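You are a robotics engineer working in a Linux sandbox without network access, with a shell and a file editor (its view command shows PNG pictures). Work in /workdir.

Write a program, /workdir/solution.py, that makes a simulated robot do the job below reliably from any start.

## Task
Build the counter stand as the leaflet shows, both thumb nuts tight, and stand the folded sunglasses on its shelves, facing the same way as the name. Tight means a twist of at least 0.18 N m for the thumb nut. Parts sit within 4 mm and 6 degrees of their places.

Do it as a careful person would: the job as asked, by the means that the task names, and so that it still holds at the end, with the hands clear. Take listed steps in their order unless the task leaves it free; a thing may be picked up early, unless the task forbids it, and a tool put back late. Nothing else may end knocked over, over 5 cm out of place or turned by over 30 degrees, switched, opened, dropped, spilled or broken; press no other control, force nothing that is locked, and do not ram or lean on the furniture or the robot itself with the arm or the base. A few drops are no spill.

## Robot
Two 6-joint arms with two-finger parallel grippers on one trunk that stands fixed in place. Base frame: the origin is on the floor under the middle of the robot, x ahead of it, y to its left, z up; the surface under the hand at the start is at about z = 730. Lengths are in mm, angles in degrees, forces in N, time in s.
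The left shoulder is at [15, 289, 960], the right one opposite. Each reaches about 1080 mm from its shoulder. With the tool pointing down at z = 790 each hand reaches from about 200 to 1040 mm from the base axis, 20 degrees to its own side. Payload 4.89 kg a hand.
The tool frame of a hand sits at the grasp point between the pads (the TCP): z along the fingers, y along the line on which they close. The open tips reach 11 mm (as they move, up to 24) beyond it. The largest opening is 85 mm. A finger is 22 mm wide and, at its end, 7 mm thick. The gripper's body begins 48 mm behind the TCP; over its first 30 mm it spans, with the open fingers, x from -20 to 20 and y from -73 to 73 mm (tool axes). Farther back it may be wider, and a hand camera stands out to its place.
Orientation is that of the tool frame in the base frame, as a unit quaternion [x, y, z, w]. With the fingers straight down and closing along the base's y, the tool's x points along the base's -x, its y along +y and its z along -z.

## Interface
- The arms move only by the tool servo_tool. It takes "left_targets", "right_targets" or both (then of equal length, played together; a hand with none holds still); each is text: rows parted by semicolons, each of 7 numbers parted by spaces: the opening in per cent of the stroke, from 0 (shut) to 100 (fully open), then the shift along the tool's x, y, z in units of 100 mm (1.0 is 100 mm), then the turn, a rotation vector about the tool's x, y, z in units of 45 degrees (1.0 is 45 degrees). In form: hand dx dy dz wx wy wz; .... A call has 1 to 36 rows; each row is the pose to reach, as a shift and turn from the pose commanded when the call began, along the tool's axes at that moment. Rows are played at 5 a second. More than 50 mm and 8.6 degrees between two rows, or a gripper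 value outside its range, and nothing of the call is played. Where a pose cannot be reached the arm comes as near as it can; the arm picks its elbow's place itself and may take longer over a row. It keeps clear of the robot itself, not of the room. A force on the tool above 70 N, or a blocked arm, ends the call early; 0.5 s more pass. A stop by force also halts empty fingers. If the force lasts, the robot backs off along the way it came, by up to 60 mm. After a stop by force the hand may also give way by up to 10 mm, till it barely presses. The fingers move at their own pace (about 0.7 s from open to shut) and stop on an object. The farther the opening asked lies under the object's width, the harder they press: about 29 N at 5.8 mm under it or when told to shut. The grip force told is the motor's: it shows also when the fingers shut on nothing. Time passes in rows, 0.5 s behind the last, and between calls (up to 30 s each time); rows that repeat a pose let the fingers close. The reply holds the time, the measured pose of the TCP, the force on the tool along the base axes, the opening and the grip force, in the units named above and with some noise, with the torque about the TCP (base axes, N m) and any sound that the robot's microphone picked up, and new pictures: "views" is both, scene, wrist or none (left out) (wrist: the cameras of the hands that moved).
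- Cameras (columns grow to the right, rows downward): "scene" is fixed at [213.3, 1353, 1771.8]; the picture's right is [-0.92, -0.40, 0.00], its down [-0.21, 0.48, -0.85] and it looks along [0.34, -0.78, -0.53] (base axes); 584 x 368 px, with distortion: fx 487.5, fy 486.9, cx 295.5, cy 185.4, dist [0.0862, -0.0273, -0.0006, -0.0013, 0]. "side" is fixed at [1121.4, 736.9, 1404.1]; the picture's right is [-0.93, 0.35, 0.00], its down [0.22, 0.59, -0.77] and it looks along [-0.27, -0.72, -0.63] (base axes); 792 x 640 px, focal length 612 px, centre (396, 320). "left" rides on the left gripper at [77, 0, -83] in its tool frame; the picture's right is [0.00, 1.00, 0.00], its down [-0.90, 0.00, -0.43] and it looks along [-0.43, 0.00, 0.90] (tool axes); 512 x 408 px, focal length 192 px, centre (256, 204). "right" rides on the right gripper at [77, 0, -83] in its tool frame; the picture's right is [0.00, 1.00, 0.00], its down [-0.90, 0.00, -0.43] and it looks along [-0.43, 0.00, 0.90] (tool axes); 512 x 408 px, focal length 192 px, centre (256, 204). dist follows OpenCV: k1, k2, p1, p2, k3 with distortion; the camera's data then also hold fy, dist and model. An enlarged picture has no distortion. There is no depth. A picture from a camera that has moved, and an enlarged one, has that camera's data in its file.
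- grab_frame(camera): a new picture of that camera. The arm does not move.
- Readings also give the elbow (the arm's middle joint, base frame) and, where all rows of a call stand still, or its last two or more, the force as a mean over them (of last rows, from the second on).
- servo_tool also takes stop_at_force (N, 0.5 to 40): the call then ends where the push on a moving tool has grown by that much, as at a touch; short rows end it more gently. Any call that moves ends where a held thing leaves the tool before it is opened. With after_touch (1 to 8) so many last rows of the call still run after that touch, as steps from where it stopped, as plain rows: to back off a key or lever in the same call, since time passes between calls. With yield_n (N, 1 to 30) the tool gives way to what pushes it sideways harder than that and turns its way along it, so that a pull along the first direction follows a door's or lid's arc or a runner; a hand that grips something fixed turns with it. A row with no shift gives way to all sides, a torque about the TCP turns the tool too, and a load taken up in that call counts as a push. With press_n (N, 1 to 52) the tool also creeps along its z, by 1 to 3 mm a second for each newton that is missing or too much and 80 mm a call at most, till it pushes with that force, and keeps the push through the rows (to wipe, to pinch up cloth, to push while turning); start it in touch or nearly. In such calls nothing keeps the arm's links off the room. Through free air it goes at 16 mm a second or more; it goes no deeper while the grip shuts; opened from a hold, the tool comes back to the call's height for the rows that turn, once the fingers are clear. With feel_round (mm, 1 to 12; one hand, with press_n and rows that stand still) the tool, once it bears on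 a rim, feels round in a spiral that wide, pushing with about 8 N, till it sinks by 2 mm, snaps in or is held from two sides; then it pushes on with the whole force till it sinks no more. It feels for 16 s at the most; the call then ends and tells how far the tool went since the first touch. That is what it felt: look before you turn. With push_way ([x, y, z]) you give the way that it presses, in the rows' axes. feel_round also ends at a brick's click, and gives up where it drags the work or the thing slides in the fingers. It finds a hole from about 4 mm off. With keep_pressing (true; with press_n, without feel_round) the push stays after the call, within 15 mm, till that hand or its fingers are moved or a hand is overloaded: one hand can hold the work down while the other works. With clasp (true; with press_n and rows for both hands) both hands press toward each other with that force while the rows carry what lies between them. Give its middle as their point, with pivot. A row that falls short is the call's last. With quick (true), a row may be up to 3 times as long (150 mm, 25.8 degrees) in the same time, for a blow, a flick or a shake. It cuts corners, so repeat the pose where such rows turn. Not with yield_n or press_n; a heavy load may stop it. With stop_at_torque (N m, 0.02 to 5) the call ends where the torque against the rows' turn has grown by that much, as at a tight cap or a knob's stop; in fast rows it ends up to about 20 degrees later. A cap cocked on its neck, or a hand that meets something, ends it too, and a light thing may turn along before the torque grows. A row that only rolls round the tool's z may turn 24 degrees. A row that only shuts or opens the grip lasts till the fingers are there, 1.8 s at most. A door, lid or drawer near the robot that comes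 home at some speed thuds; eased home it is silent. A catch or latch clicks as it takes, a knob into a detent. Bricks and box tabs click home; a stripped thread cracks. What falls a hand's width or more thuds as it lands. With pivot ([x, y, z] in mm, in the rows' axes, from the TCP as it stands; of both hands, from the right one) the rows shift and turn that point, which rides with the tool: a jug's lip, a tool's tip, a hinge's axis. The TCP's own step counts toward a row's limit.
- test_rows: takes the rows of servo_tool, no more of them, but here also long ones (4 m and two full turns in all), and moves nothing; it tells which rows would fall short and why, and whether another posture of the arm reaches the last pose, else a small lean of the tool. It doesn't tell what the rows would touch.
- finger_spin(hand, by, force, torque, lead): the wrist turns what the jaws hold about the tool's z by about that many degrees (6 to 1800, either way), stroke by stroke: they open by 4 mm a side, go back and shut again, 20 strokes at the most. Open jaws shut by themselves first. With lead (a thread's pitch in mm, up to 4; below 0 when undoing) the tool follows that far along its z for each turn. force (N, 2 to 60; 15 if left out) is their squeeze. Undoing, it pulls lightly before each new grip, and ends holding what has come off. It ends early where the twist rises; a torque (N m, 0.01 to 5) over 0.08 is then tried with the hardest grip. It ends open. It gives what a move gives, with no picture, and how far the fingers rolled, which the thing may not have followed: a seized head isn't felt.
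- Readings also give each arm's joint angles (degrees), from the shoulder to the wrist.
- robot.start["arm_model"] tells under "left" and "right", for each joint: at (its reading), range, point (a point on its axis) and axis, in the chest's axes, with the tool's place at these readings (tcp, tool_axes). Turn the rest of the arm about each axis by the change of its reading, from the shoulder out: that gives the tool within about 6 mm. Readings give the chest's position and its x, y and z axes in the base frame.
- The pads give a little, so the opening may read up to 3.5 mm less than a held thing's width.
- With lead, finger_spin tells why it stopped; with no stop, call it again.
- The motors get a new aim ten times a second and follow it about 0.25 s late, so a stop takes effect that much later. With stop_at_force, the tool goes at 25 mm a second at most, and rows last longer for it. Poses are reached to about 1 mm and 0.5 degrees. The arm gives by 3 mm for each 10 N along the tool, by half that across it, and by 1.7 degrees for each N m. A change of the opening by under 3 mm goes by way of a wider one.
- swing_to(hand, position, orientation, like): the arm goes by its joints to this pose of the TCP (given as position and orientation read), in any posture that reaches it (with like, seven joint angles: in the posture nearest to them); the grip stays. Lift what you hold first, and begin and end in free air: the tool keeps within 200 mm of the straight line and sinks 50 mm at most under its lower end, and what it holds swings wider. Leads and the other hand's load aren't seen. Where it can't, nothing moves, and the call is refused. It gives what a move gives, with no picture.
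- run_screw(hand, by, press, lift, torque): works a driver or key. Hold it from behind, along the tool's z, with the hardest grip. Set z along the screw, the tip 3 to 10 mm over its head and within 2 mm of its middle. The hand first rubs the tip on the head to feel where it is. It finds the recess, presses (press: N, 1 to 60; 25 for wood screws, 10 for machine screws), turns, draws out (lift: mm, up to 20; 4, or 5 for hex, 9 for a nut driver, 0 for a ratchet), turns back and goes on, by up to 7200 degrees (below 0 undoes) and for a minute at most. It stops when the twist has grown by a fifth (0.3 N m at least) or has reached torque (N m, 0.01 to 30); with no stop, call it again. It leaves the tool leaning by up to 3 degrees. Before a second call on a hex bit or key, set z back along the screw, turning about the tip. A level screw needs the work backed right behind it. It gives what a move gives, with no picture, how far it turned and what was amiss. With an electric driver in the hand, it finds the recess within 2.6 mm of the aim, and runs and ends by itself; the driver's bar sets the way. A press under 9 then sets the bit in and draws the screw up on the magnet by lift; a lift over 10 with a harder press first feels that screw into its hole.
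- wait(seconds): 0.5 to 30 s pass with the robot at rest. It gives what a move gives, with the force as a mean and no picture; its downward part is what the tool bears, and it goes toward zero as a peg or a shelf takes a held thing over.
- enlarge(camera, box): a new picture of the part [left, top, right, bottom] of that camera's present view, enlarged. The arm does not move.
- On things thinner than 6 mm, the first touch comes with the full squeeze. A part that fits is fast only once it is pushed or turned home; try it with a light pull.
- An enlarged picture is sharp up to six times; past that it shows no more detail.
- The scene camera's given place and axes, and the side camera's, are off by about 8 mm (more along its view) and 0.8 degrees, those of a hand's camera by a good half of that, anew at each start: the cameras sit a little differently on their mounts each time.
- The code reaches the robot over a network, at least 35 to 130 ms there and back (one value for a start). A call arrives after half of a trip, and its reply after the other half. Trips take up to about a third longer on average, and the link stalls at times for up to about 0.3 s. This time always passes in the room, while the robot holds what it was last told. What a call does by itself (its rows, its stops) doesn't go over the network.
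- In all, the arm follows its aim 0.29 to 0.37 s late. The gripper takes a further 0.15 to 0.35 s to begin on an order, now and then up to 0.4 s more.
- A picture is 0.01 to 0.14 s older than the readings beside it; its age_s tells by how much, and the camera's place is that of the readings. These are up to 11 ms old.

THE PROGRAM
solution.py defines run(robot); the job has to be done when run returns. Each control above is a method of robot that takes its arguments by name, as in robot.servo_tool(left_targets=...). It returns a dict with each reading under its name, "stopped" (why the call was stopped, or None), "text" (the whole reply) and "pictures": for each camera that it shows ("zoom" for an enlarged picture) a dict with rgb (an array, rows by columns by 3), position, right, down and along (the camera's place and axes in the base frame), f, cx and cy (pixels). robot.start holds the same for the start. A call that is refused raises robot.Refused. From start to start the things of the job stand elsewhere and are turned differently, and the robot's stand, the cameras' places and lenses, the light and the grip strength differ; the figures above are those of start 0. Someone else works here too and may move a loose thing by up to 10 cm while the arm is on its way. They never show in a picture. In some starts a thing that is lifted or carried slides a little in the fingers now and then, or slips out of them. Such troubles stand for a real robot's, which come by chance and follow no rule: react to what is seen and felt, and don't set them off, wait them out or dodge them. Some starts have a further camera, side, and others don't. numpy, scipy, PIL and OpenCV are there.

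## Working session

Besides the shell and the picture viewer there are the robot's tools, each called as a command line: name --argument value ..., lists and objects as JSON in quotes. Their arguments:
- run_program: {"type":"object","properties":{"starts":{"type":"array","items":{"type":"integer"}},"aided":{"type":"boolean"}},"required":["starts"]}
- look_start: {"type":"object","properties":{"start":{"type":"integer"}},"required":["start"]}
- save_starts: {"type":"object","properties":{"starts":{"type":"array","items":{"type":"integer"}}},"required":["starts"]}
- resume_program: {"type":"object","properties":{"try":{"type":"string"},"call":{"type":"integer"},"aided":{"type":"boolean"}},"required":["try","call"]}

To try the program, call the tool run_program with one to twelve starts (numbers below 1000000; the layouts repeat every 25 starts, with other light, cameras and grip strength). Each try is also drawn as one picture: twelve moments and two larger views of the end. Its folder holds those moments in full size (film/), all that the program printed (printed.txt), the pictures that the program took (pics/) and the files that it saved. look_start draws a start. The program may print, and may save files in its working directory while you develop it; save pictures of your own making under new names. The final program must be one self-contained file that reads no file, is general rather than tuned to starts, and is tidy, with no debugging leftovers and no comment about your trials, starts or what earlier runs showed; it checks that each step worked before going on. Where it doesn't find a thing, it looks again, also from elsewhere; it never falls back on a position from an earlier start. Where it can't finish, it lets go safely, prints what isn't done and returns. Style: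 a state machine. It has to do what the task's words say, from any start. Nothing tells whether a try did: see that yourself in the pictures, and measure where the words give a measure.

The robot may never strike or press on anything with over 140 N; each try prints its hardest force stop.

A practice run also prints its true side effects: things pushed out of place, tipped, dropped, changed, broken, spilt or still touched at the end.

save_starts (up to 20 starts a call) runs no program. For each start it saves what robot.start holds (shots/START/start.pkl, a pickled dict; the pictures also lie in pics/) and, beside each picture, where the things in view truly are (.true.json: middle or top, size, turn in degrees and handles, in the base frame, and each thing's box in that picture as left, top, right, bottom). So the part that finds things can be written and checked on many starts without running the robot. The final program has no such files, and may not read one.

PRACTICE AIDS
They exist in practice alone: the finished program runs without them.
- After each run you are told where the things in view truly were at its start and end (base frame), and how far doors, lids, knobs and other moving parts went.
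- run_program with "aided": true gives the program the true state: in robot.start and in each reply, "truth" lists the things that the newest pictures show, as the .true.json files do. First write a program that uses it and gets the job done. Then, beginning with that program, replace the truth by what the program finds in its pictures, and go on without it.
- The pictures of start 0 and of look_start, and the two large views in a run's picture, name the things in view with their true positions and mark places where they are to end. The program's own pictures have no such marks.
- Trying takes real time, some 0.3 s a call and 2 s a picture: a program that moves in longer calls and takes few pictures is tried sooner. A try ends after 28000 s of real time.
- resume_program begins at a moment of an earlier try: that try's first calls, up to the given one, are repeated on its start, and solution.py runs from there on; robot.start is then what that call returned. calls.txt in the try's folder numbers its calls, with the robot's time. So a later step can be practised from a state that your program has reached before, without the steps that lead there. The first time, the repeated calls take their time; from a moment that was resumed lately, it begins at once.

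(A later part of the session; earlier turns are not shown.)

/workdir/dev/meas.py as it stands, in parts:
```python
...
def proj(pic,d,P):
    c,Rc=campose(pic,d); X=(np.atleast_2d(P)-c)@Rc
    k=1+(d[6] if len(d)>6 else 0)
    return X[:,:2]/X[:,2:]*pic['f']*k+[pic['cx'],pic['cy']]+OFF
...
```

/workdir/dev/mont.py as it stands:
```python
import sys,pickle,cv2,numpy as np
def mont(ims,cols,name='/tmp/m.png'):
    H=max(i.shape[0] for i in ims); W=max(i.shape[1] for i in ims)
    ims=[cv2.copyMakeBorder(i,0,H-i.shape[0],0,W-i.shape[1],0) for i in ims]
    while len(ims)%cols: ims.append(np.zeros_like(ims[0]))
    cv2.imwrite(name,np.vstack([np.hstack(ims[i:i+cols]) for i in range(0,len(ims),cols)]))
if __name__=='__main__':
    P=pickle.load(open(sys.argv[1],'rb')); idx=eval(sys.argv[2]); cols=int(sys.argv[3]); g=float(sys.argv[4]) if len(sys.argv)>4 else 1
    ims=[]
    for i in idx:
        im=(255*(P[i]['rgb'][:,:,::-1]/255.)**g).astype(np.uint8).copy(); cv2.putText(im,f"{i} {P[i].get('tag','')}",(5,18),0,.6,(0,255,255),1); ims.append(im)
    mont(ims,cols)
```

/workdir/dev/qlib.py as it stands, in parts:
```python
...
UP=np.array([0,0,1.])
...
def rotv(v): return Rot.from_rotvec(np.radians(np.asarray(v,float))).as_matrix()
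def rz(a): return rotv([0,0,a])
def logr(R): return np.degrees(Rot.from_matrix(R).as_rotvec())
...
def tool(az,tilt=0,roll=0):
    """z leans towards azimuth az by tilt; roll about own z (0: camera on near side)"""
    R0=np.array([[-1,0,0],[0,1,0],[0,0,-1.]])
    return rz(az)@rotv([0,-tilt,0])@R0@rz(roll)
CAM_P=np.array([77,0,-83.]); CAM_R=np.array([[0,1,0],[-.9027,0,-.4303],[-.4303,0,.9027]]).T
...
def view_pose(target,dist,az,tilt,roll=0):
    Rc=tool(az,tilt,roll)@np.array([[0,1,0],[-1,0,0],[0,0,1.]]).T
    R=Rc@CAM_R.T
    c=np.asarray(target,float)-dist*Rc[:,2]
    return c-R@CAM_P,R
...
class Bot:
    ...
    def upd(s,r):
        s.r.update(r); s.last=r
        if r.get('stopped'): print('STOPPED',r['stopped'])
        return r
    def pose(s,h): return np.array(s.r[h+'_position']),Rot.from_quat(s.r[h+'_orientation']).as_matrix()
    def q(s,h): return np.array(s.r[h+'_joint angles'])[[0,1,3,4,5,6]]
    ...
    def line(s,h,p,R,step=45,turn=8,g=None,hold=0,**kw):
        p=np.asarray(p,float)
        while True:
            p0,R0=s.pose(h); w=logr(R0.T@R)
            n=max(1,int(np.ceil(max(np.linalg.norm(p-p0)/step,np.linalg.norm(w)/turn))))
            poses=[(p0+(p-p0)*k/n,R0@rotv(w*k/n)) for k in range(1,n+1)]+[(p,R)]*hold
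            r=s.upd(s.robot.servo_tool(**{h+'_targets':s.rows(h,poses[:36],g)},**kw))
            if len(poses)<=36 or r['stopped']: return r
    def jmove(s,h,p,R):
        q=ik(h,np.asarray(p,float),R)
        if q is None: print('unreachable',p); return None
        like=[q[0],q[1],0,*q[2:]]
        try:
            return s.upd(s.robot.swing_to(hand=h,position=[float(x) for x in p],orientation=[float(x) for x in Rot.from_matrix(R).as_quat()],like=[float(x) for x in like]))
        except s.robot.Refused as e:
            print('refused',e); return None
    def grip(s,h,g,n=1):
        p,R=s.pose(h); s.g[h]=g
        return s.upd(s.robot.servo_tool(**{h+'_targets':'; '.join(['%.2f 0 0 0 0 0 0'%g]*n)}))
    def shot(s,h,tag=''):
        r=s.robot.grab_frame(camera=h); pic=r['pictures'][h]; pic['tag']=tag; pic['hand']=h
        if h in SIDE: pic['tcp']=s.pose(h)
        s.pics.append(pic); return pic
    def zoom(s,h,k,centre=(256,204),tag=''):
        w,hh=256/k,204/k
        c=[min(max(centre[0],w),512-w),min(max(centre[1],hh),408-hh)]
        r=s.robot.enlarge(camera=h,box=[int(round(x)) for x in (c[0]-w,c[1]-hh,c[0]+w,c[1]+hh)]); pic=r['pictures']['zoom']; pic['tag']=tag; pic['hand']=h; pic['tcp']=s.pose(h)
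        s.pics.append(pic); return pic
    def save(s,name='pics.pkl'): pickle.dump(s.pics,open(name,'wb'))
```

View /tmp/m.png

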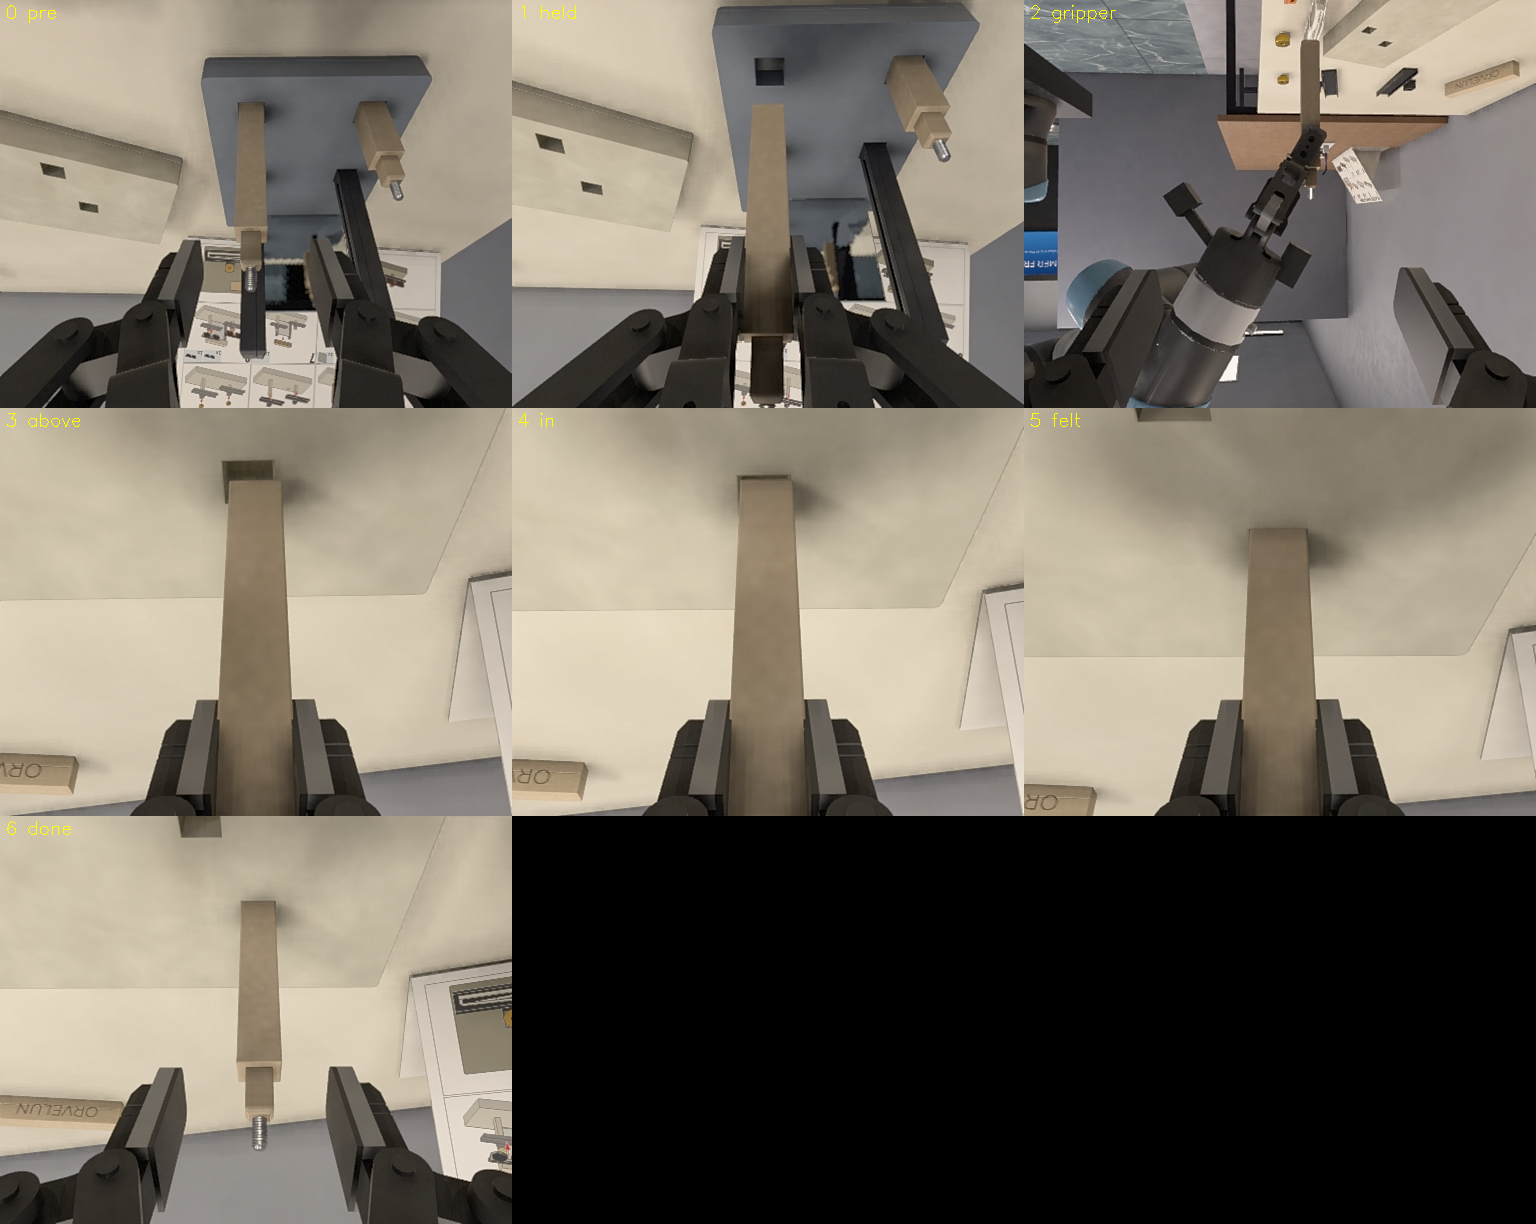

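```bash
cd /workdir/dev; cat > e4.py <<'E'
def run(robot):
    b=Bot(robot); h='right'
    C=list(b.pose(h))
    def go(p,R,hold=2,step=45,tag='',**kw):
        p=np.asarray(p,float); p0,R0=C; w=logr(R0.T@R)
        n=max(1,int(np.ceil(max(np.linalg.norm(p-p0)/step,np.linalg.norm(w)/8))))
        poses=[(p0+(p-p0)*k/n,R0@rotv(w*k/n)) for k in range(1,n+1)]+[(p,R)]*hold
        rows='; '.join(' '.join(['100']+['%.6f'%v for v in np.r_[R0.T@(a-p0)/100,logr(R0.T@B)/45]]) for a,B in poses)
        t=b.r['t']; b.upd(robot.servo_tool(right_targets=rows,**kw)); C[:]=p,R
        print(tag,'d',p-p0,'dt %.1f'%(b.r['t']-t),'meas-cmd',b.pose(h)[0]-p,logr(b.pose(h)[1]@R.T))
    def wt(s): b.upd(robot.wait(seconds=s)); print('   wait',s,b.pose(h)[0]-C[0],logr(b.pose(h)[1]@C[1].T))
    R=tool(-18,30); p=np.array([860,-120,900.])
    go(p,R,hold=0); wt(.5); wt(.5); wt(1); wt(3)
    for d in ([0,0,-20],[0,0,20],[20,0,0],[-20,0,0],[0,20,0],[0,-20,0]):
        go(C[0]+d,R,hold=0); wt(1)
    for ax in range(3):
        for k in (.5,.5,.5,.5,-.5,-.5,-.5,-.5):
            d=np.zeros(3); d[ax]=k; go(C[0]+d,R,hold=1)
    go([650,-300,900],tool(0),hold=0); wt(1)
    for a in (5,-5,1,1,-1,-1): go(C[0],rz(a)@C[1])
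    go([650,-100,950],tool(90,90),hold=0,tag='show'); wt(1)
    go([650,-100,1000],tool(0,0),hold=0,tag='show'); wt(1)
    c=np.array([650,-100,1080.])
    p,Rv=view_pose(c,400,-90,90,0); b.jmove('left',p,Rv); b.line('left',p,Rv,hold=4); b.zoom('left',2,tag='gripper')
    go([650,-100,1000],tool(90,0),hold=4); b.zoom('left',2,tag='gripper')
    b.grip(h,30,2); b.zoom('left',2,tag='gripper')
    b.pics[-1]['other']=b.pose(h)
    b.shot('left'); b.zoom('left',2); b.zoom('left',4,(200,150)); b.zoom('left',6,(281,177))
    b.save()
E
cat qlib.py e4.py > ../solution.py
```

```text
(no output)
```

run_program --starts '[0]'

```text
start 0: the program ran to its end; ended at 84 s after 64 calls; force stops 0; side effects: none; picture: runs/008_start0/film.png
truly, at the start (base frame, mm): concrete foot middle [832.0, -104.0, 748.0], turned 71.0 degrees; short maple post middle [733.0, 236.0, 787.0], turned -86.0 degrees; small shelf middle [760.0, -460.0, 740.0], turned 105.0 degrees; sample sunglasses middle [639.0, -13.0, 752.0], turned -98.0 degrees; long maple post middle [740.0, 146.0, 814.0], turned -86.0 degrees; small shelf middle [949.0, -441.0, 740.0], turned -92.0 degrees; sample sunglasses middle [677.0, -167.0, 751.0], turned -90.0 degrees; grooved upright middle [808.0, 241.0, 825.0], turned -86.0 degrees; grooved upright middle [815.0, 152.0, 825.0], turned 94.0 degrees; mirror panel middle [890.0, 202.0, 801.0], turned -86.0 degrees; name board middle [1116.0, -389.0, 746.0], turned -117.0 degrees; thumb nut middle [637.0, -238.0, 738.0], turned -61.0 degrees; thumb nut middle [654.0, -422.0, 738.0], turned -154.0 degrees; orange sample sunglasses left temple middle [648.0, -11.0, 757.0], turned to 88.0 degrees (shut 88.0, open 0.0); orange sample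 sunglasses right temple middle [652.0, -19.0, 757.0], turned to 87.6 degrees (shut 88.0, open 0.0); drilled block middle [808.0, 196.0, 743.0], turned -86.0 degrees
truly, at the end (base frame, mm): concrete foot middle [832.0, -104.0, 748.0], turned 71.0 degrees; short maple post middle [733.0, 236.0, 787.0], turned -86.0 degrees; small shelf middle [760.0, -460.0, 740.0], turned 105.0 degrees; sample sunglasses middle [639.0, -13.0, 752.0], turned -98.0 degrees; long maple post middle [740.0, 146.0, 814.0], turned -86.0 degrees; small shelf middle [949.0, -441.0, 740.0], turned -92.0 degrees; sample sunglasses middle [677.0, -167.0, 751.0], turned -90.0 degrees; grooved upright middle [808.0, 241.0, 825.0], turned -86.0 degrees; grooved upright middle [815.0, 152.0, 825.0], turned 94.0 degrees; mirror panel middle [890.0, 202.0, 801.0], turned -86.0 degrees; name board middle [1116.0, -389.0, 746.0], turned -117.0 degrees; thumb nut middle [637.0, -238.0, 738.0], turned -61.0 degrees; thumb nut middle [654.0, -422.0, 738.0], turned -154.0 degrees; white sample sunglasses left temple middle [686.0, -163.0, 756.0], turned to 88.0 degrees (shut 88.0, open 0.0); white sample sunglasses right temple middle [691.0, -171.0, 756.0], turned to 87.6 degrees (shut 88.0, open 0.0); orange sample sunglasses right temple middle [652.0, -19.0, 757.0], turned to 87.6 degrees (shut 88.0, open 0.0)
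truly, parts that move: orange sample sunglasses left temple turns from 88 (shut) to 0 (open) degrees: 88 at the start, 88 to 88 on the way, 88 at the end; orange sample sunglasses right temple turns from 88 (shut) to 0 (open) degrees: 87.6 at the start, 87.6 to 87.6 on the way, 87.6 at the end; white sample sunglasses right temple turns from 88 (shut) to 0 (open) degrees: 87.6 at the start, 87.6 to 87.6 on the way, 87.6 at the end; white sample sunglasses left temple turns from 88 (shut) to 0 (open) degrees: 88 at the start, 88 to 88 on the way, 88 at the end
6 0.19 0.17]
 d [0.5 0.  0. ] dt 2.0 meas-cmd [ 0.   0.2 -1.6] [0.05 0.2  0.14]
 d [0.5 0.  0. ] dt 1.1 meas-cmd [ 0.3  0.6 -1.5] [0.05 0.2  0.14]
 d [0.5 0.  0. ] dt 1.1 meas-cmd [-0.1  0.6 -1.5] [0.05 0.2  0.14]
 d [0.5 0.  0. ] dt 1.1 meas-cmd [ 0.3  0.3 -0.4] [0.05 0.2  0.14]
 d [-0.5  0.   0. ] dt 1.1 meas-cmd [ 0.  -0.3 -0.4] [0.16 0.19 0.17]
 d [-0.5  0.   0. ] dt 1.1 meas-cmd [ 0.7 -0.2  0.4] [0.05 0.2  0.14]
 d [-0.5  0.   0. ] dt 1.1 meas-cmd [ 0.  -0.4  0.6] [0.16 0.19 0.17]
 d [-0.5  0.   0. ] dt 1.1 meas-cmd [ 0.5 -0.4  0.6] [0.05 0.2  0.14]
 d [0.  0.5 0. ] dt 1.2 meas-cmd [ 0.5 -0.9  0.6] [0.05 0.2  0.14]
 d [0.  0.5 0. ] dt 1.1 meas-cmd [ 0.  -0.7  0.4] [0.05 0.2  0.14]
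 d [0.  0.5 0. ] dt 1.1 meas-cmd [-0.1 -0.3 -0.3] [0.05 0.2  0.14]
 d [0.  0.5 0. ] dt 1.1 meas-cmd [-0.1 -0.8 -0.2] [0.16 0.19 0.17]
 d [ 0.  -0.5  0. ] dt 1.1 meas-cmd [-0.1 -0.3 -0.2] [0.05 0.2  0.14]
 d [ 0.  -0.5  0. ] dt 1.1 meas-cmd [-0.1  0.2 -0.2] [0.05 0.2  0.14]
 d [ 0.  -0.5  0. ] dt 1.1 meas-cmd [ 0.1 -0.4  0.1] [0.16 0.19 0.17]
 d [ 0.  -0.5  0. ] dt 1.1 meas-cmd [-0.4 -1.   0. ] [0.16 0.19 0.17]
 d [0.  0.  0.5] dt 1.1 meas-cmd [-0.4 -1.1  0.6] [0.05 0.2  0.14]
 d [0.  0.  0.5] dt 1.1 meas-cmd [-0.4 -1.1  0.1] [0.05 0.2  0.14]
 d [0.  0.  0.5] dt 1.1 meas-cmd [ 0.6 -0.7  0.3] [0.05 0.2  0.14]
 d [0.  0.  0.5] dt 1.1 meas-cmd [ 0.6 -0.5  0.8] [0.05 0.2  0.14]
 d [ 0.   0.  -0.5] dt 1.1 meas-cmd [-0.5 -0.9  0.2] [0.16 0.19 0.17]
 d [ 0.   0.  -0.5] dt 1.1 meas-cmd [-0.5 -0.9  0.7] [0.05 0.2  0.14]
 d [ 0.   0.  -0.5] dt 1.2 meas-cmd [ 0.5 -0.7  0.6] [0.05 0.2  0.14]
 d [ 0.   0.  -0.5] dt 1.1 meas-cmd [ 0.5 -0.8  0. ] [0.05 0.2  0.14]
 d [-210. -180.    0.] dt 2.3 meas-cmd [1.4 1.2 0.9] [ 0.   -0.34  0.  ]
   wait 1 [1.3 1.5 0.8] [ 0.   -0.23  0.  ]
 d [0. 0. 0.] dt 1.4 meas-cmd [0.8 0.2 0.8] [ 0.01 -0.23 -0.07]
 d [0. 0. 0.] dt 1.3 meas-cmd [0.8 0.3 0.7] [-0.   -0.23  0.23]
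 d [0. 0. 0.] dt 1.3 meas-cmd [0.5 1.1 0.7] [ 0.   -0.23  0.15]
 d [0. 0. 0.] dt 1.3 meas-cmd [0.5 1.  0.6] [ 0.   -0.23  0.18]
 d [0. 0. 0.] dt 1.3 meas-cmd [-0.3  0.5  0.6] [ 0.   -0.23  0.26]
 d [0. 0. 0.] dt 1.3 meas-cmd [-0.3  0.5  0.6] [ 0.   -0.23  0.23]
show d [  0. 200.  50.] dt 3.8 meas-cmd [  1.4 -10.   -2.5] [-3.5   3.73 -3.96]
   wait 1 [  1.2 -10.3  -2.7] [-3.61  3.73 -3.84]
show d [ 0.  0. 50.] dt 1.0 meas-cmd [  1.4 -10.4 -52.3] [ 64.75 -64.62  64.89]
   wait 1 [  1.4 -10.4 -52.4] [ 64.78 -64.64  64.78]
 d [0. 0. 0.] dt 3.0 meas-cmd [  0.6  -7.7 -51.6] [ 68.61 -57.19  55.41]
```

```bash
cd /workdir; R=$(ls -d runs/* | tail -1); head -32 $R/printed.txt;  python3 dev/mont.py $R/pics.pkl 'range(3)' 3 0.5; python3 -c "
import cv2; cv2.imwrite('/tmp/m.png',cv2.resize(cv2.imread('/tmp/m.png'),None,fx=1.3,fy=1.3))"
```

```text
 d [ 264.6  304.4 -131. ] dt 2.9 meas-cmd [-1.8 -1.8 -0.5] [0.05 0.2  0.14]
   wait 0.5 [-1.9 -2.  -0.5] [0.16 0.19 0.17]
   wait 0.5 [-1.9 -2.1 -0.4] [0.16 0.19 0.17]
   wait 1 [-1.9 -2.1 -0.4] [0.05 0.2  0.14]
   wait 3 [-1.9 -2.1 -0.4] [0.16 0.19 0.17]
 d [  0.   0. -20.] dt 0.9 meas-cmd [-1.  -1.6 -0.6] [0.05 0.2  0.14]
   wait 1 [-0.9 -1.7 -0.4] [0.05 0.2  0.14]
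 d [ 0.  0. 20.] dt 0.9 meas-cmd [-0.6 -0.3 -0.7] [0.16 0.19 0.17]
   wait 1 [-0.6 -0.2 -0.5] [0.05 0.2  0.14]
 d [20.  0.  0.] dt 0.9 meas-cmd [-0.8 -0.5 -0.2] [0.07 0.31 0.14]
   wait 1 [-0.9 -0.4 -0.1] [0.16 0.19 0.17]
 d [-20.   0.   0.] dt 0.9 meas-cmd [-0.1 -1.2 -0.5] [0.14 0.05 0.16]
   wait 1 [-0.9 -1.3 -0.7] [0.16 0.19 0.17]
 d [ 0. 20.  0.] dt 0.9 meas-cmd [ 0.7 -0.6  0.2] [0.05 0.2  0.14]
   wait 1 [ 0.7 -0.5  0.3] [0.05 0.2  0.14]
 d [  0. -20.   0.] dt 1.8 meas-cmd [ 0.6  0.2 -2.6] [0.05 0.2  0.14]
   wait 1 [ 0.6  0.2 -2.6] [0.16 0.19 0.17]
 d [0.5 0.  0. ] dt 2.0 meas-cmd [ 0.   0.2 -1.6] [0.05 0.2  0.14]
 d [0.5 0.  0. ] dt 1.1 meas-cmd [ 0.3  0.6 -1.5] [0.05 0.2  0.14]
 d [0.5 0.  0. ] dt 1.1 meas-cmd [-0.1  0.6 -1.5] [0.05 0.2  0.14]
 d [0.5 0.  0. ] dt 1.1 meas-cmd [ 0.3  0.3 -0.4] [0.05 0.2  0.14]
 d [-0.5  0.   0. ] dt 1.1 meas-cmd [ 0.  -0.3 -0.4] [0.16 0.19 0.17]
 d [-0.5  0.   0. ] dt 1.1 meas-cmd [ 0.7 -0.2  0.4] [0.05 0.2  0.14]
 d [-0.5  0.   0. ] dt 1.1 meas-cmd [ 0.  -0.4  0.6] [0.16 0.19 0.17]
 d [-0.5  0.   0. ] dt 1.1 meas-cmd [ 0.5 -0.4  0.6] [0.05 0.2  0.14]
 d [0.  0.5 0. ] dt 1.2 meas-cmd [ 0.5 -0.9  0.6] [0.05 0.2  0.14]
 d [0.  0.5 0. ] dt 1.1 meas-cmd [ 0.  -0.7  0.4] [0.05 0.2  0.14]
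 d [0.  0.5 0. ] dt 1.1 meas-cmd [-0.1 -0.3 -0.3] [0.05 0.2  0.14]
 d [0.  0.5 0. ] dt 1.1 meas-cmd [-0.1 -0.8 -0.2] [0.16 0.19 0.17]
 d [ 0.  -0.5  0. ] dt 1.1 meas-cmd [-0.1 -0.3 -0.2] [0.05 0.2  0.14]
 d [ 0.  -0.5  0. ] dt 1.1 meas-cmd [-0.1  0.2 -0.2] [0.05 0.2  0.14]
 d [ 0.  -0.5  0. ] dt 1.1 meas-cmd [ 0.1 -0.4  0.1] [0.16 0.19 0.17]
```

View /tmp/m.png

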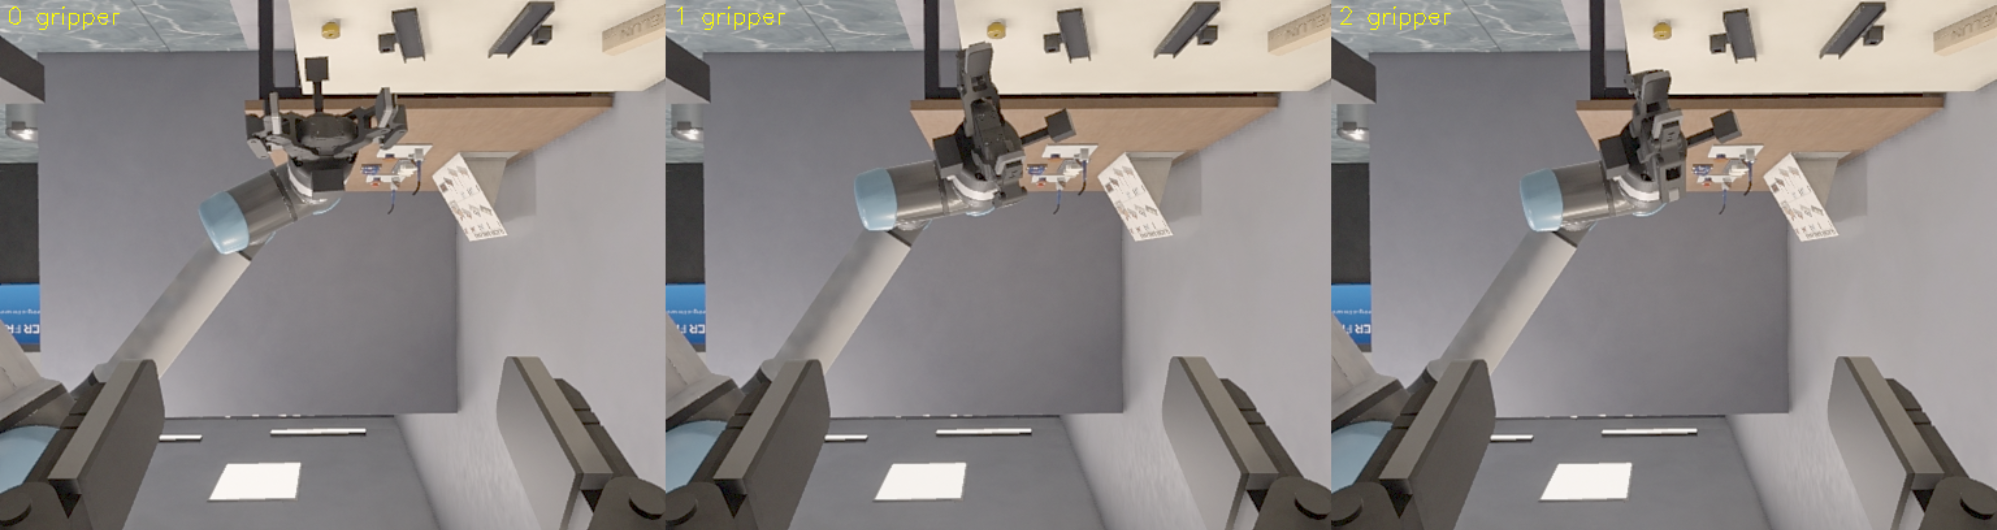

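```bash
cd /workdir/dev; cat > m4.py <<'E'
from meas import *
from mont import mont
P=pickle.load(open('../runs/007_start0/pics.pkl','rb'))
p=P[2]; d=np.zeros(6); R=tool(4,30); c=np.array([633.1,44.7,995.7])
xs=np.arange(-130,130,.3); zs=np.arange(-300,60,.3)
X,Z=np.meshgrid(xs,zs); W=c+X[...,None]*R[:,0]+Z[...,None]*R[:,2]
uv=proj(p,d,W.reshape(-1,3)).reshape(*X.shape,2).astype(np.float32)
im=cv2.remap((255*(p['rgb'][:,:,::-1]/255.)**.5).astype(np.uint8),uv[...,0],uv[...,1],cv2.INTER_CUBIC)
for x in range(-120,130,20):
    i=int((x+130)/.3); im[::4,i]=(0,255,0); cv2.putText(im,str(x),(i-10,15),0,.4,(0,255,255))
for z in range(-280,60,20):
    i=int((z+300)/.3); im[i,::4]=(0,255,0); cv2.putText(im,str(z),(0,i),0,.4,(0,255,255))
cv2.imwrite('/tmp/m.png',im)
# pixel convention
Q=pickle.load(open('../runs/008_start0/pics.pkl','rb'))
a=Q[3]
for b in Q[4:]:
    k=b['f']/a['f']
    M=np.array([[1/k,0,a['cx']-.5-(b['cx']-.5)/k],[0,1/k,a['cy']-.5-(b['cy']-.5)/k]],np.float32)
    g=lambda q:cv2.cvtColor(q['rgb'],cv2.COLOR_RGB2GRAY).astype(np.float32)
    cc,M2=cv2.findTransformECC(cv2.GaussianBlur(g(b),(0,0),k*.5),g(a),M.copy(),cv2.MOTION_TRANSLATION,(3,200,1e-7),None,1)
    print(k,b['cx'],b['cy'],cc,(M2-M)[:,2],b['along']-a['along'])
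E
python3 m4.py
```

```text
2.000521376433785 256.0 204.0 0.9931458113118717 [-0.01  0.07] [0. 0. 0.]
4.00104275286757 480.0 420.0 0.9902887833860583 [-0.04  0.12] [0. 0. 0.]
5.955161626694474 107.2 364.7 0.9826883703270948 [ 0.01 -0.03] [0. 0. 0.]
```

View /tmp/m.png

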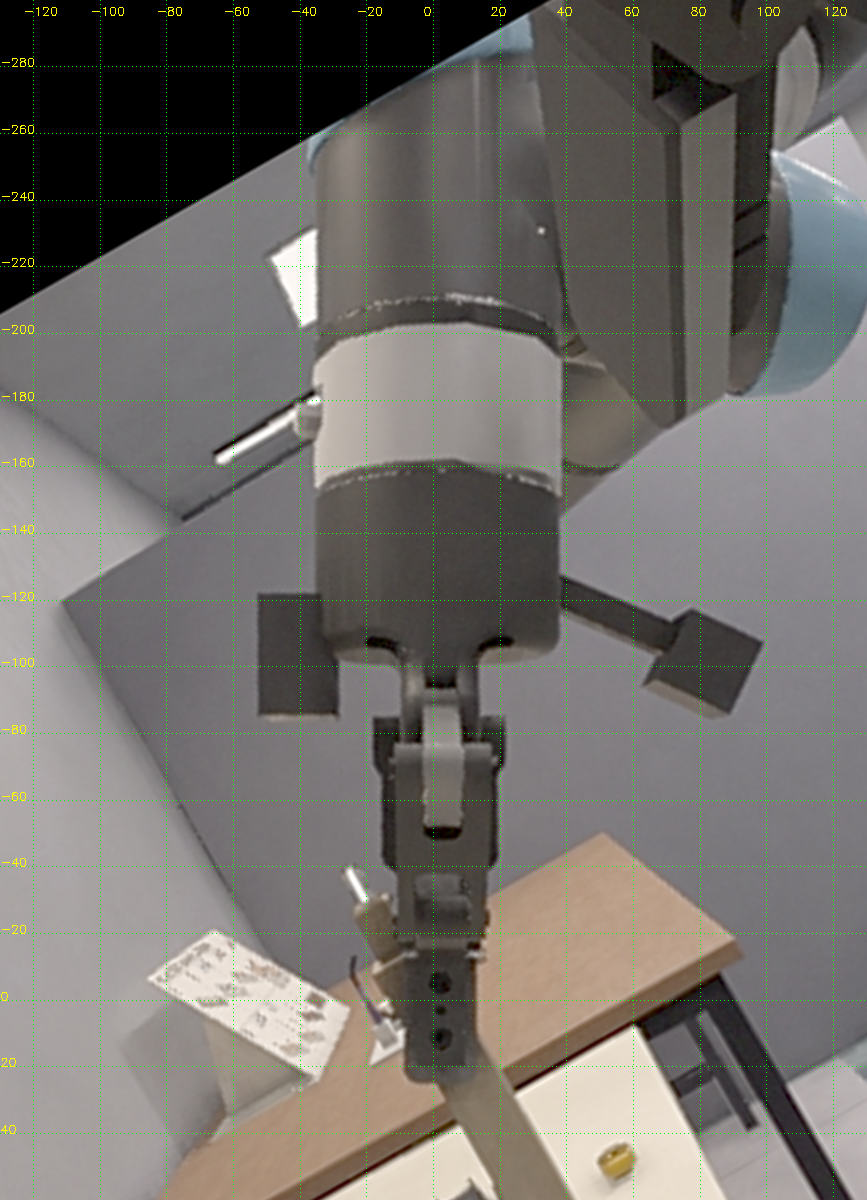

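```bash
cd /workdir/dev; cat >> meas.py <<'E'
def rectify(p,d,o,ex,ey,xr,yr,res,g=.6,step=10):
    xs=np.arange(xr[0],xr[1],res); ys=np.arange(yr[1],yr[0],-res)
    X,Y=np.meshgrid(xs,ys); W=np.asarray(o)+X[...,None]*np.asarray(ex)+Y[...,None]*np.asarray(ey)
    uv=proj(p,d,W.reshape(-1,3)).reshape(*X.shape,2).astype(np.float32)
    im=cv2.remap((255*(p['rgb'][:,:,::-1]/255.)**g).astype(np.uint8),uv[...,0],uv[...,1],cv2.INTER_CUBIC)
    if step:
      for x in range(int(np.ceil(xr[0]/step))*step,int(xr[1]),step):
        i=int(round((x-xr[0])/res)); im[::5,min(i,im.shape[1]-1)]=(0,255,0); cv2.putText(im,str(x),(i-8,10),0,.35,(255,0,0))
      for y in range(int(np.ceil(yr[0]/step))*step+step,int(yr[1]),step):
        i=int(round((yr[1]-y)/res)); im[i,::5]=(0,255,0); cv2.putText(im,str(y),(0,i),0,.35,(255,0,0))
    return im
E
cat > m5.py <<'E'
from meas import *
from mont import mont
P=pickle.load(open('../runs/006_start0/pics.pkl','rb'))
Q=pickle.load(open('../runs/007_start0/pics.pkl','rb'))
d=np.array([.3,.98,1.23,-.178,-.19,.33])
ims=[]
R=rz(-90); c=np.array([677,-167,730])
ims.append(rectify(P[11],d,c-3*R[:,1],R[:,0],UP,(-85,85),(-8,55),.18))
ims.append(rectify(P[10],d,c+[0,0,37],R[:,0],R[:,1],(-85,85),(-20,43),.18))
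R=rz(-98); c=np.array([639,-13,730])
ims.append(rectify(P[13],d,c+[0,0,37],R[:,0],R[:,1],(-85,85),(-20,43),.18))
R=rz(71.3); c=np.array([832.1,-104.55,738])+R@[88,-6,0]
ims.append(rectify(Q[6],d,c+9*R[:,1],UP,R[:,0],(0,170),(-30,33),.18))
ims.append(rectify(Q[6],d,c+6*R[:,1],UP,R[:,0],(0,170),(-30,33),.18))
ims.append(rectify(Q[6],d,c,UP,R[:,0],(0,170),(-30,33),.18))
mont(ims,2)
E
python3 m5.py
```

```text
(no output)
```

View /tmp/m.png

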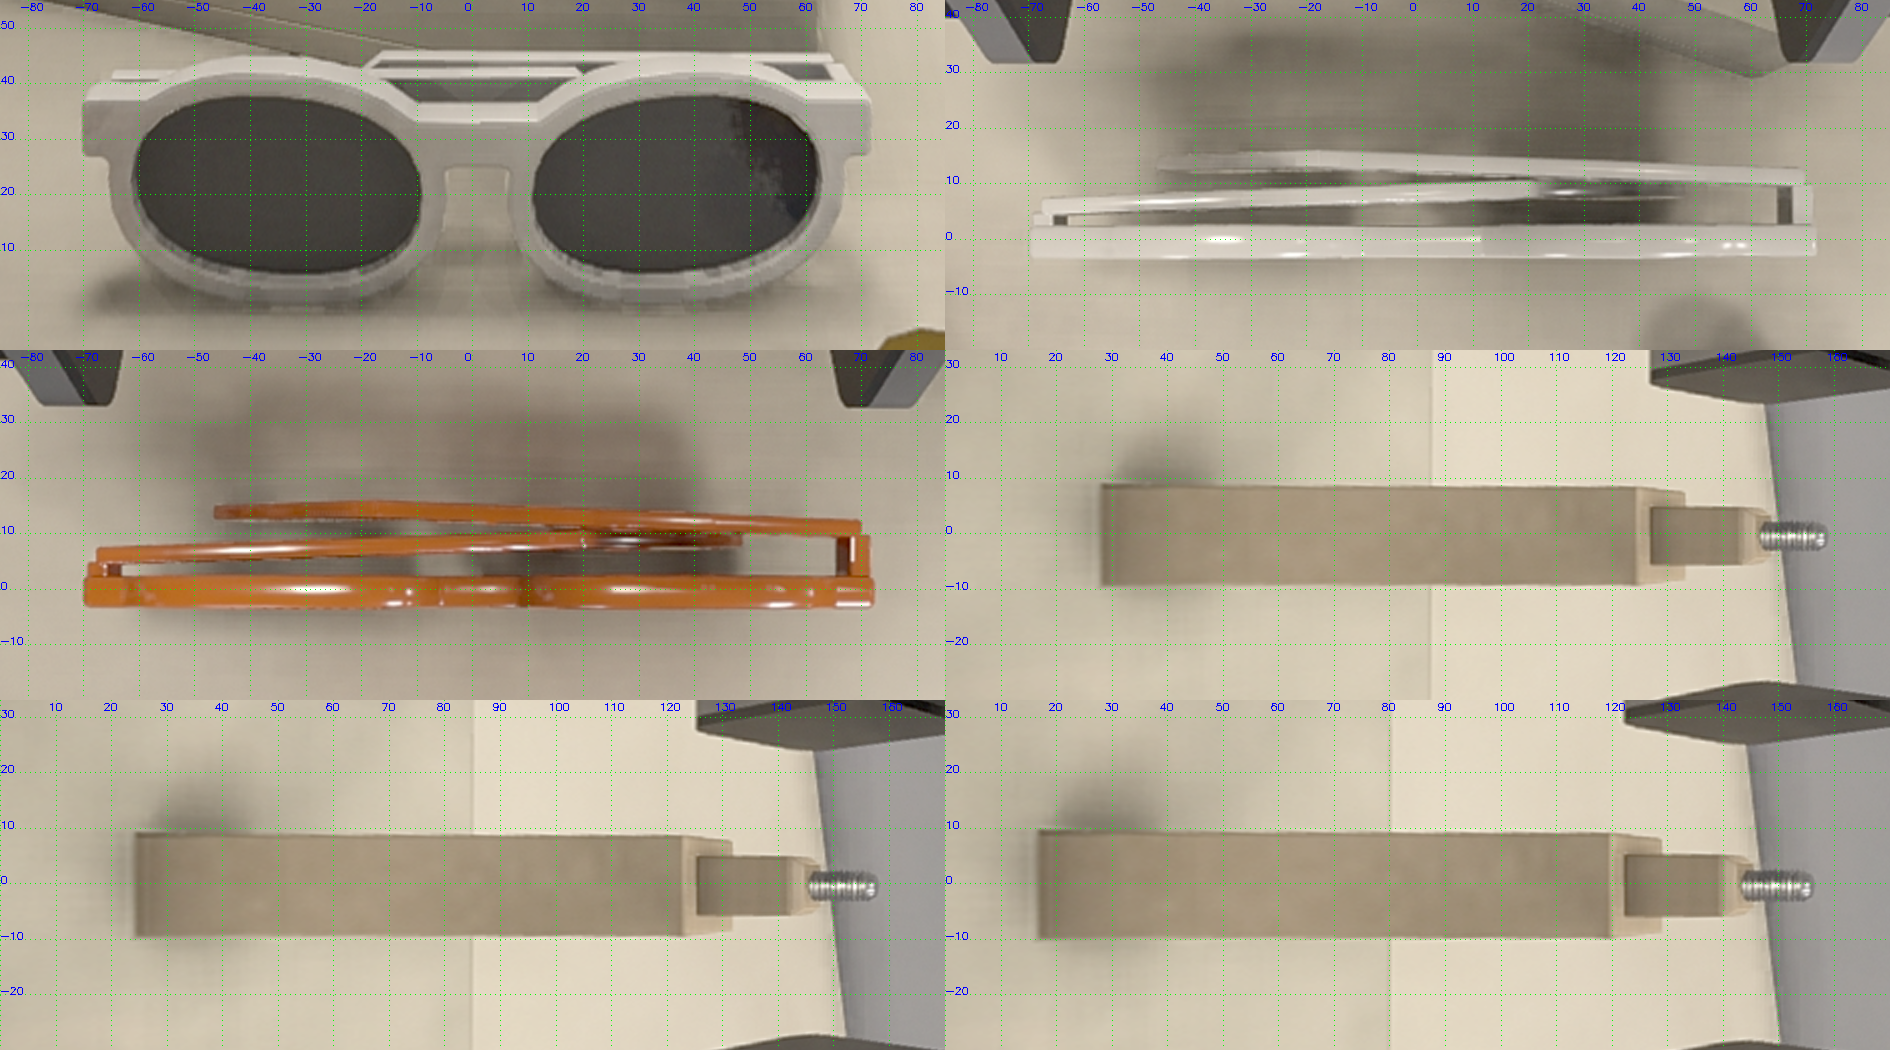

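```bash
cd /workdir/dev; cat > e5.py <<'E'
def run(robot):
    b=Bot(robot); truth={}
    for h,ys,park in (('right',(-500,-230),-520),('left',(320,50),520)):
        for y in ys:
            R=tool(0,5.5); p=np.array([690,y,1230.])-R@CAM_P
            b.line(h,p,R,hold=1)
            r=robot.enlarge(camera=h,box=[114,20,398,246]); pic=r['pictures']['zoom']; pic['hand']=h; b.pics.append(pic)
            for t in r.get('truth',[]): truth[t['name'],tuple(t['centre'])]=t
        if h=='right': b.line(h,[520,park,1100],tool(0))
    pickle.dump((b.pics,list(truth.values())),open('survey.pkl','wb'))
E
cat qlib.py e5.py > ../solution.py
```

```text
(no output)
```

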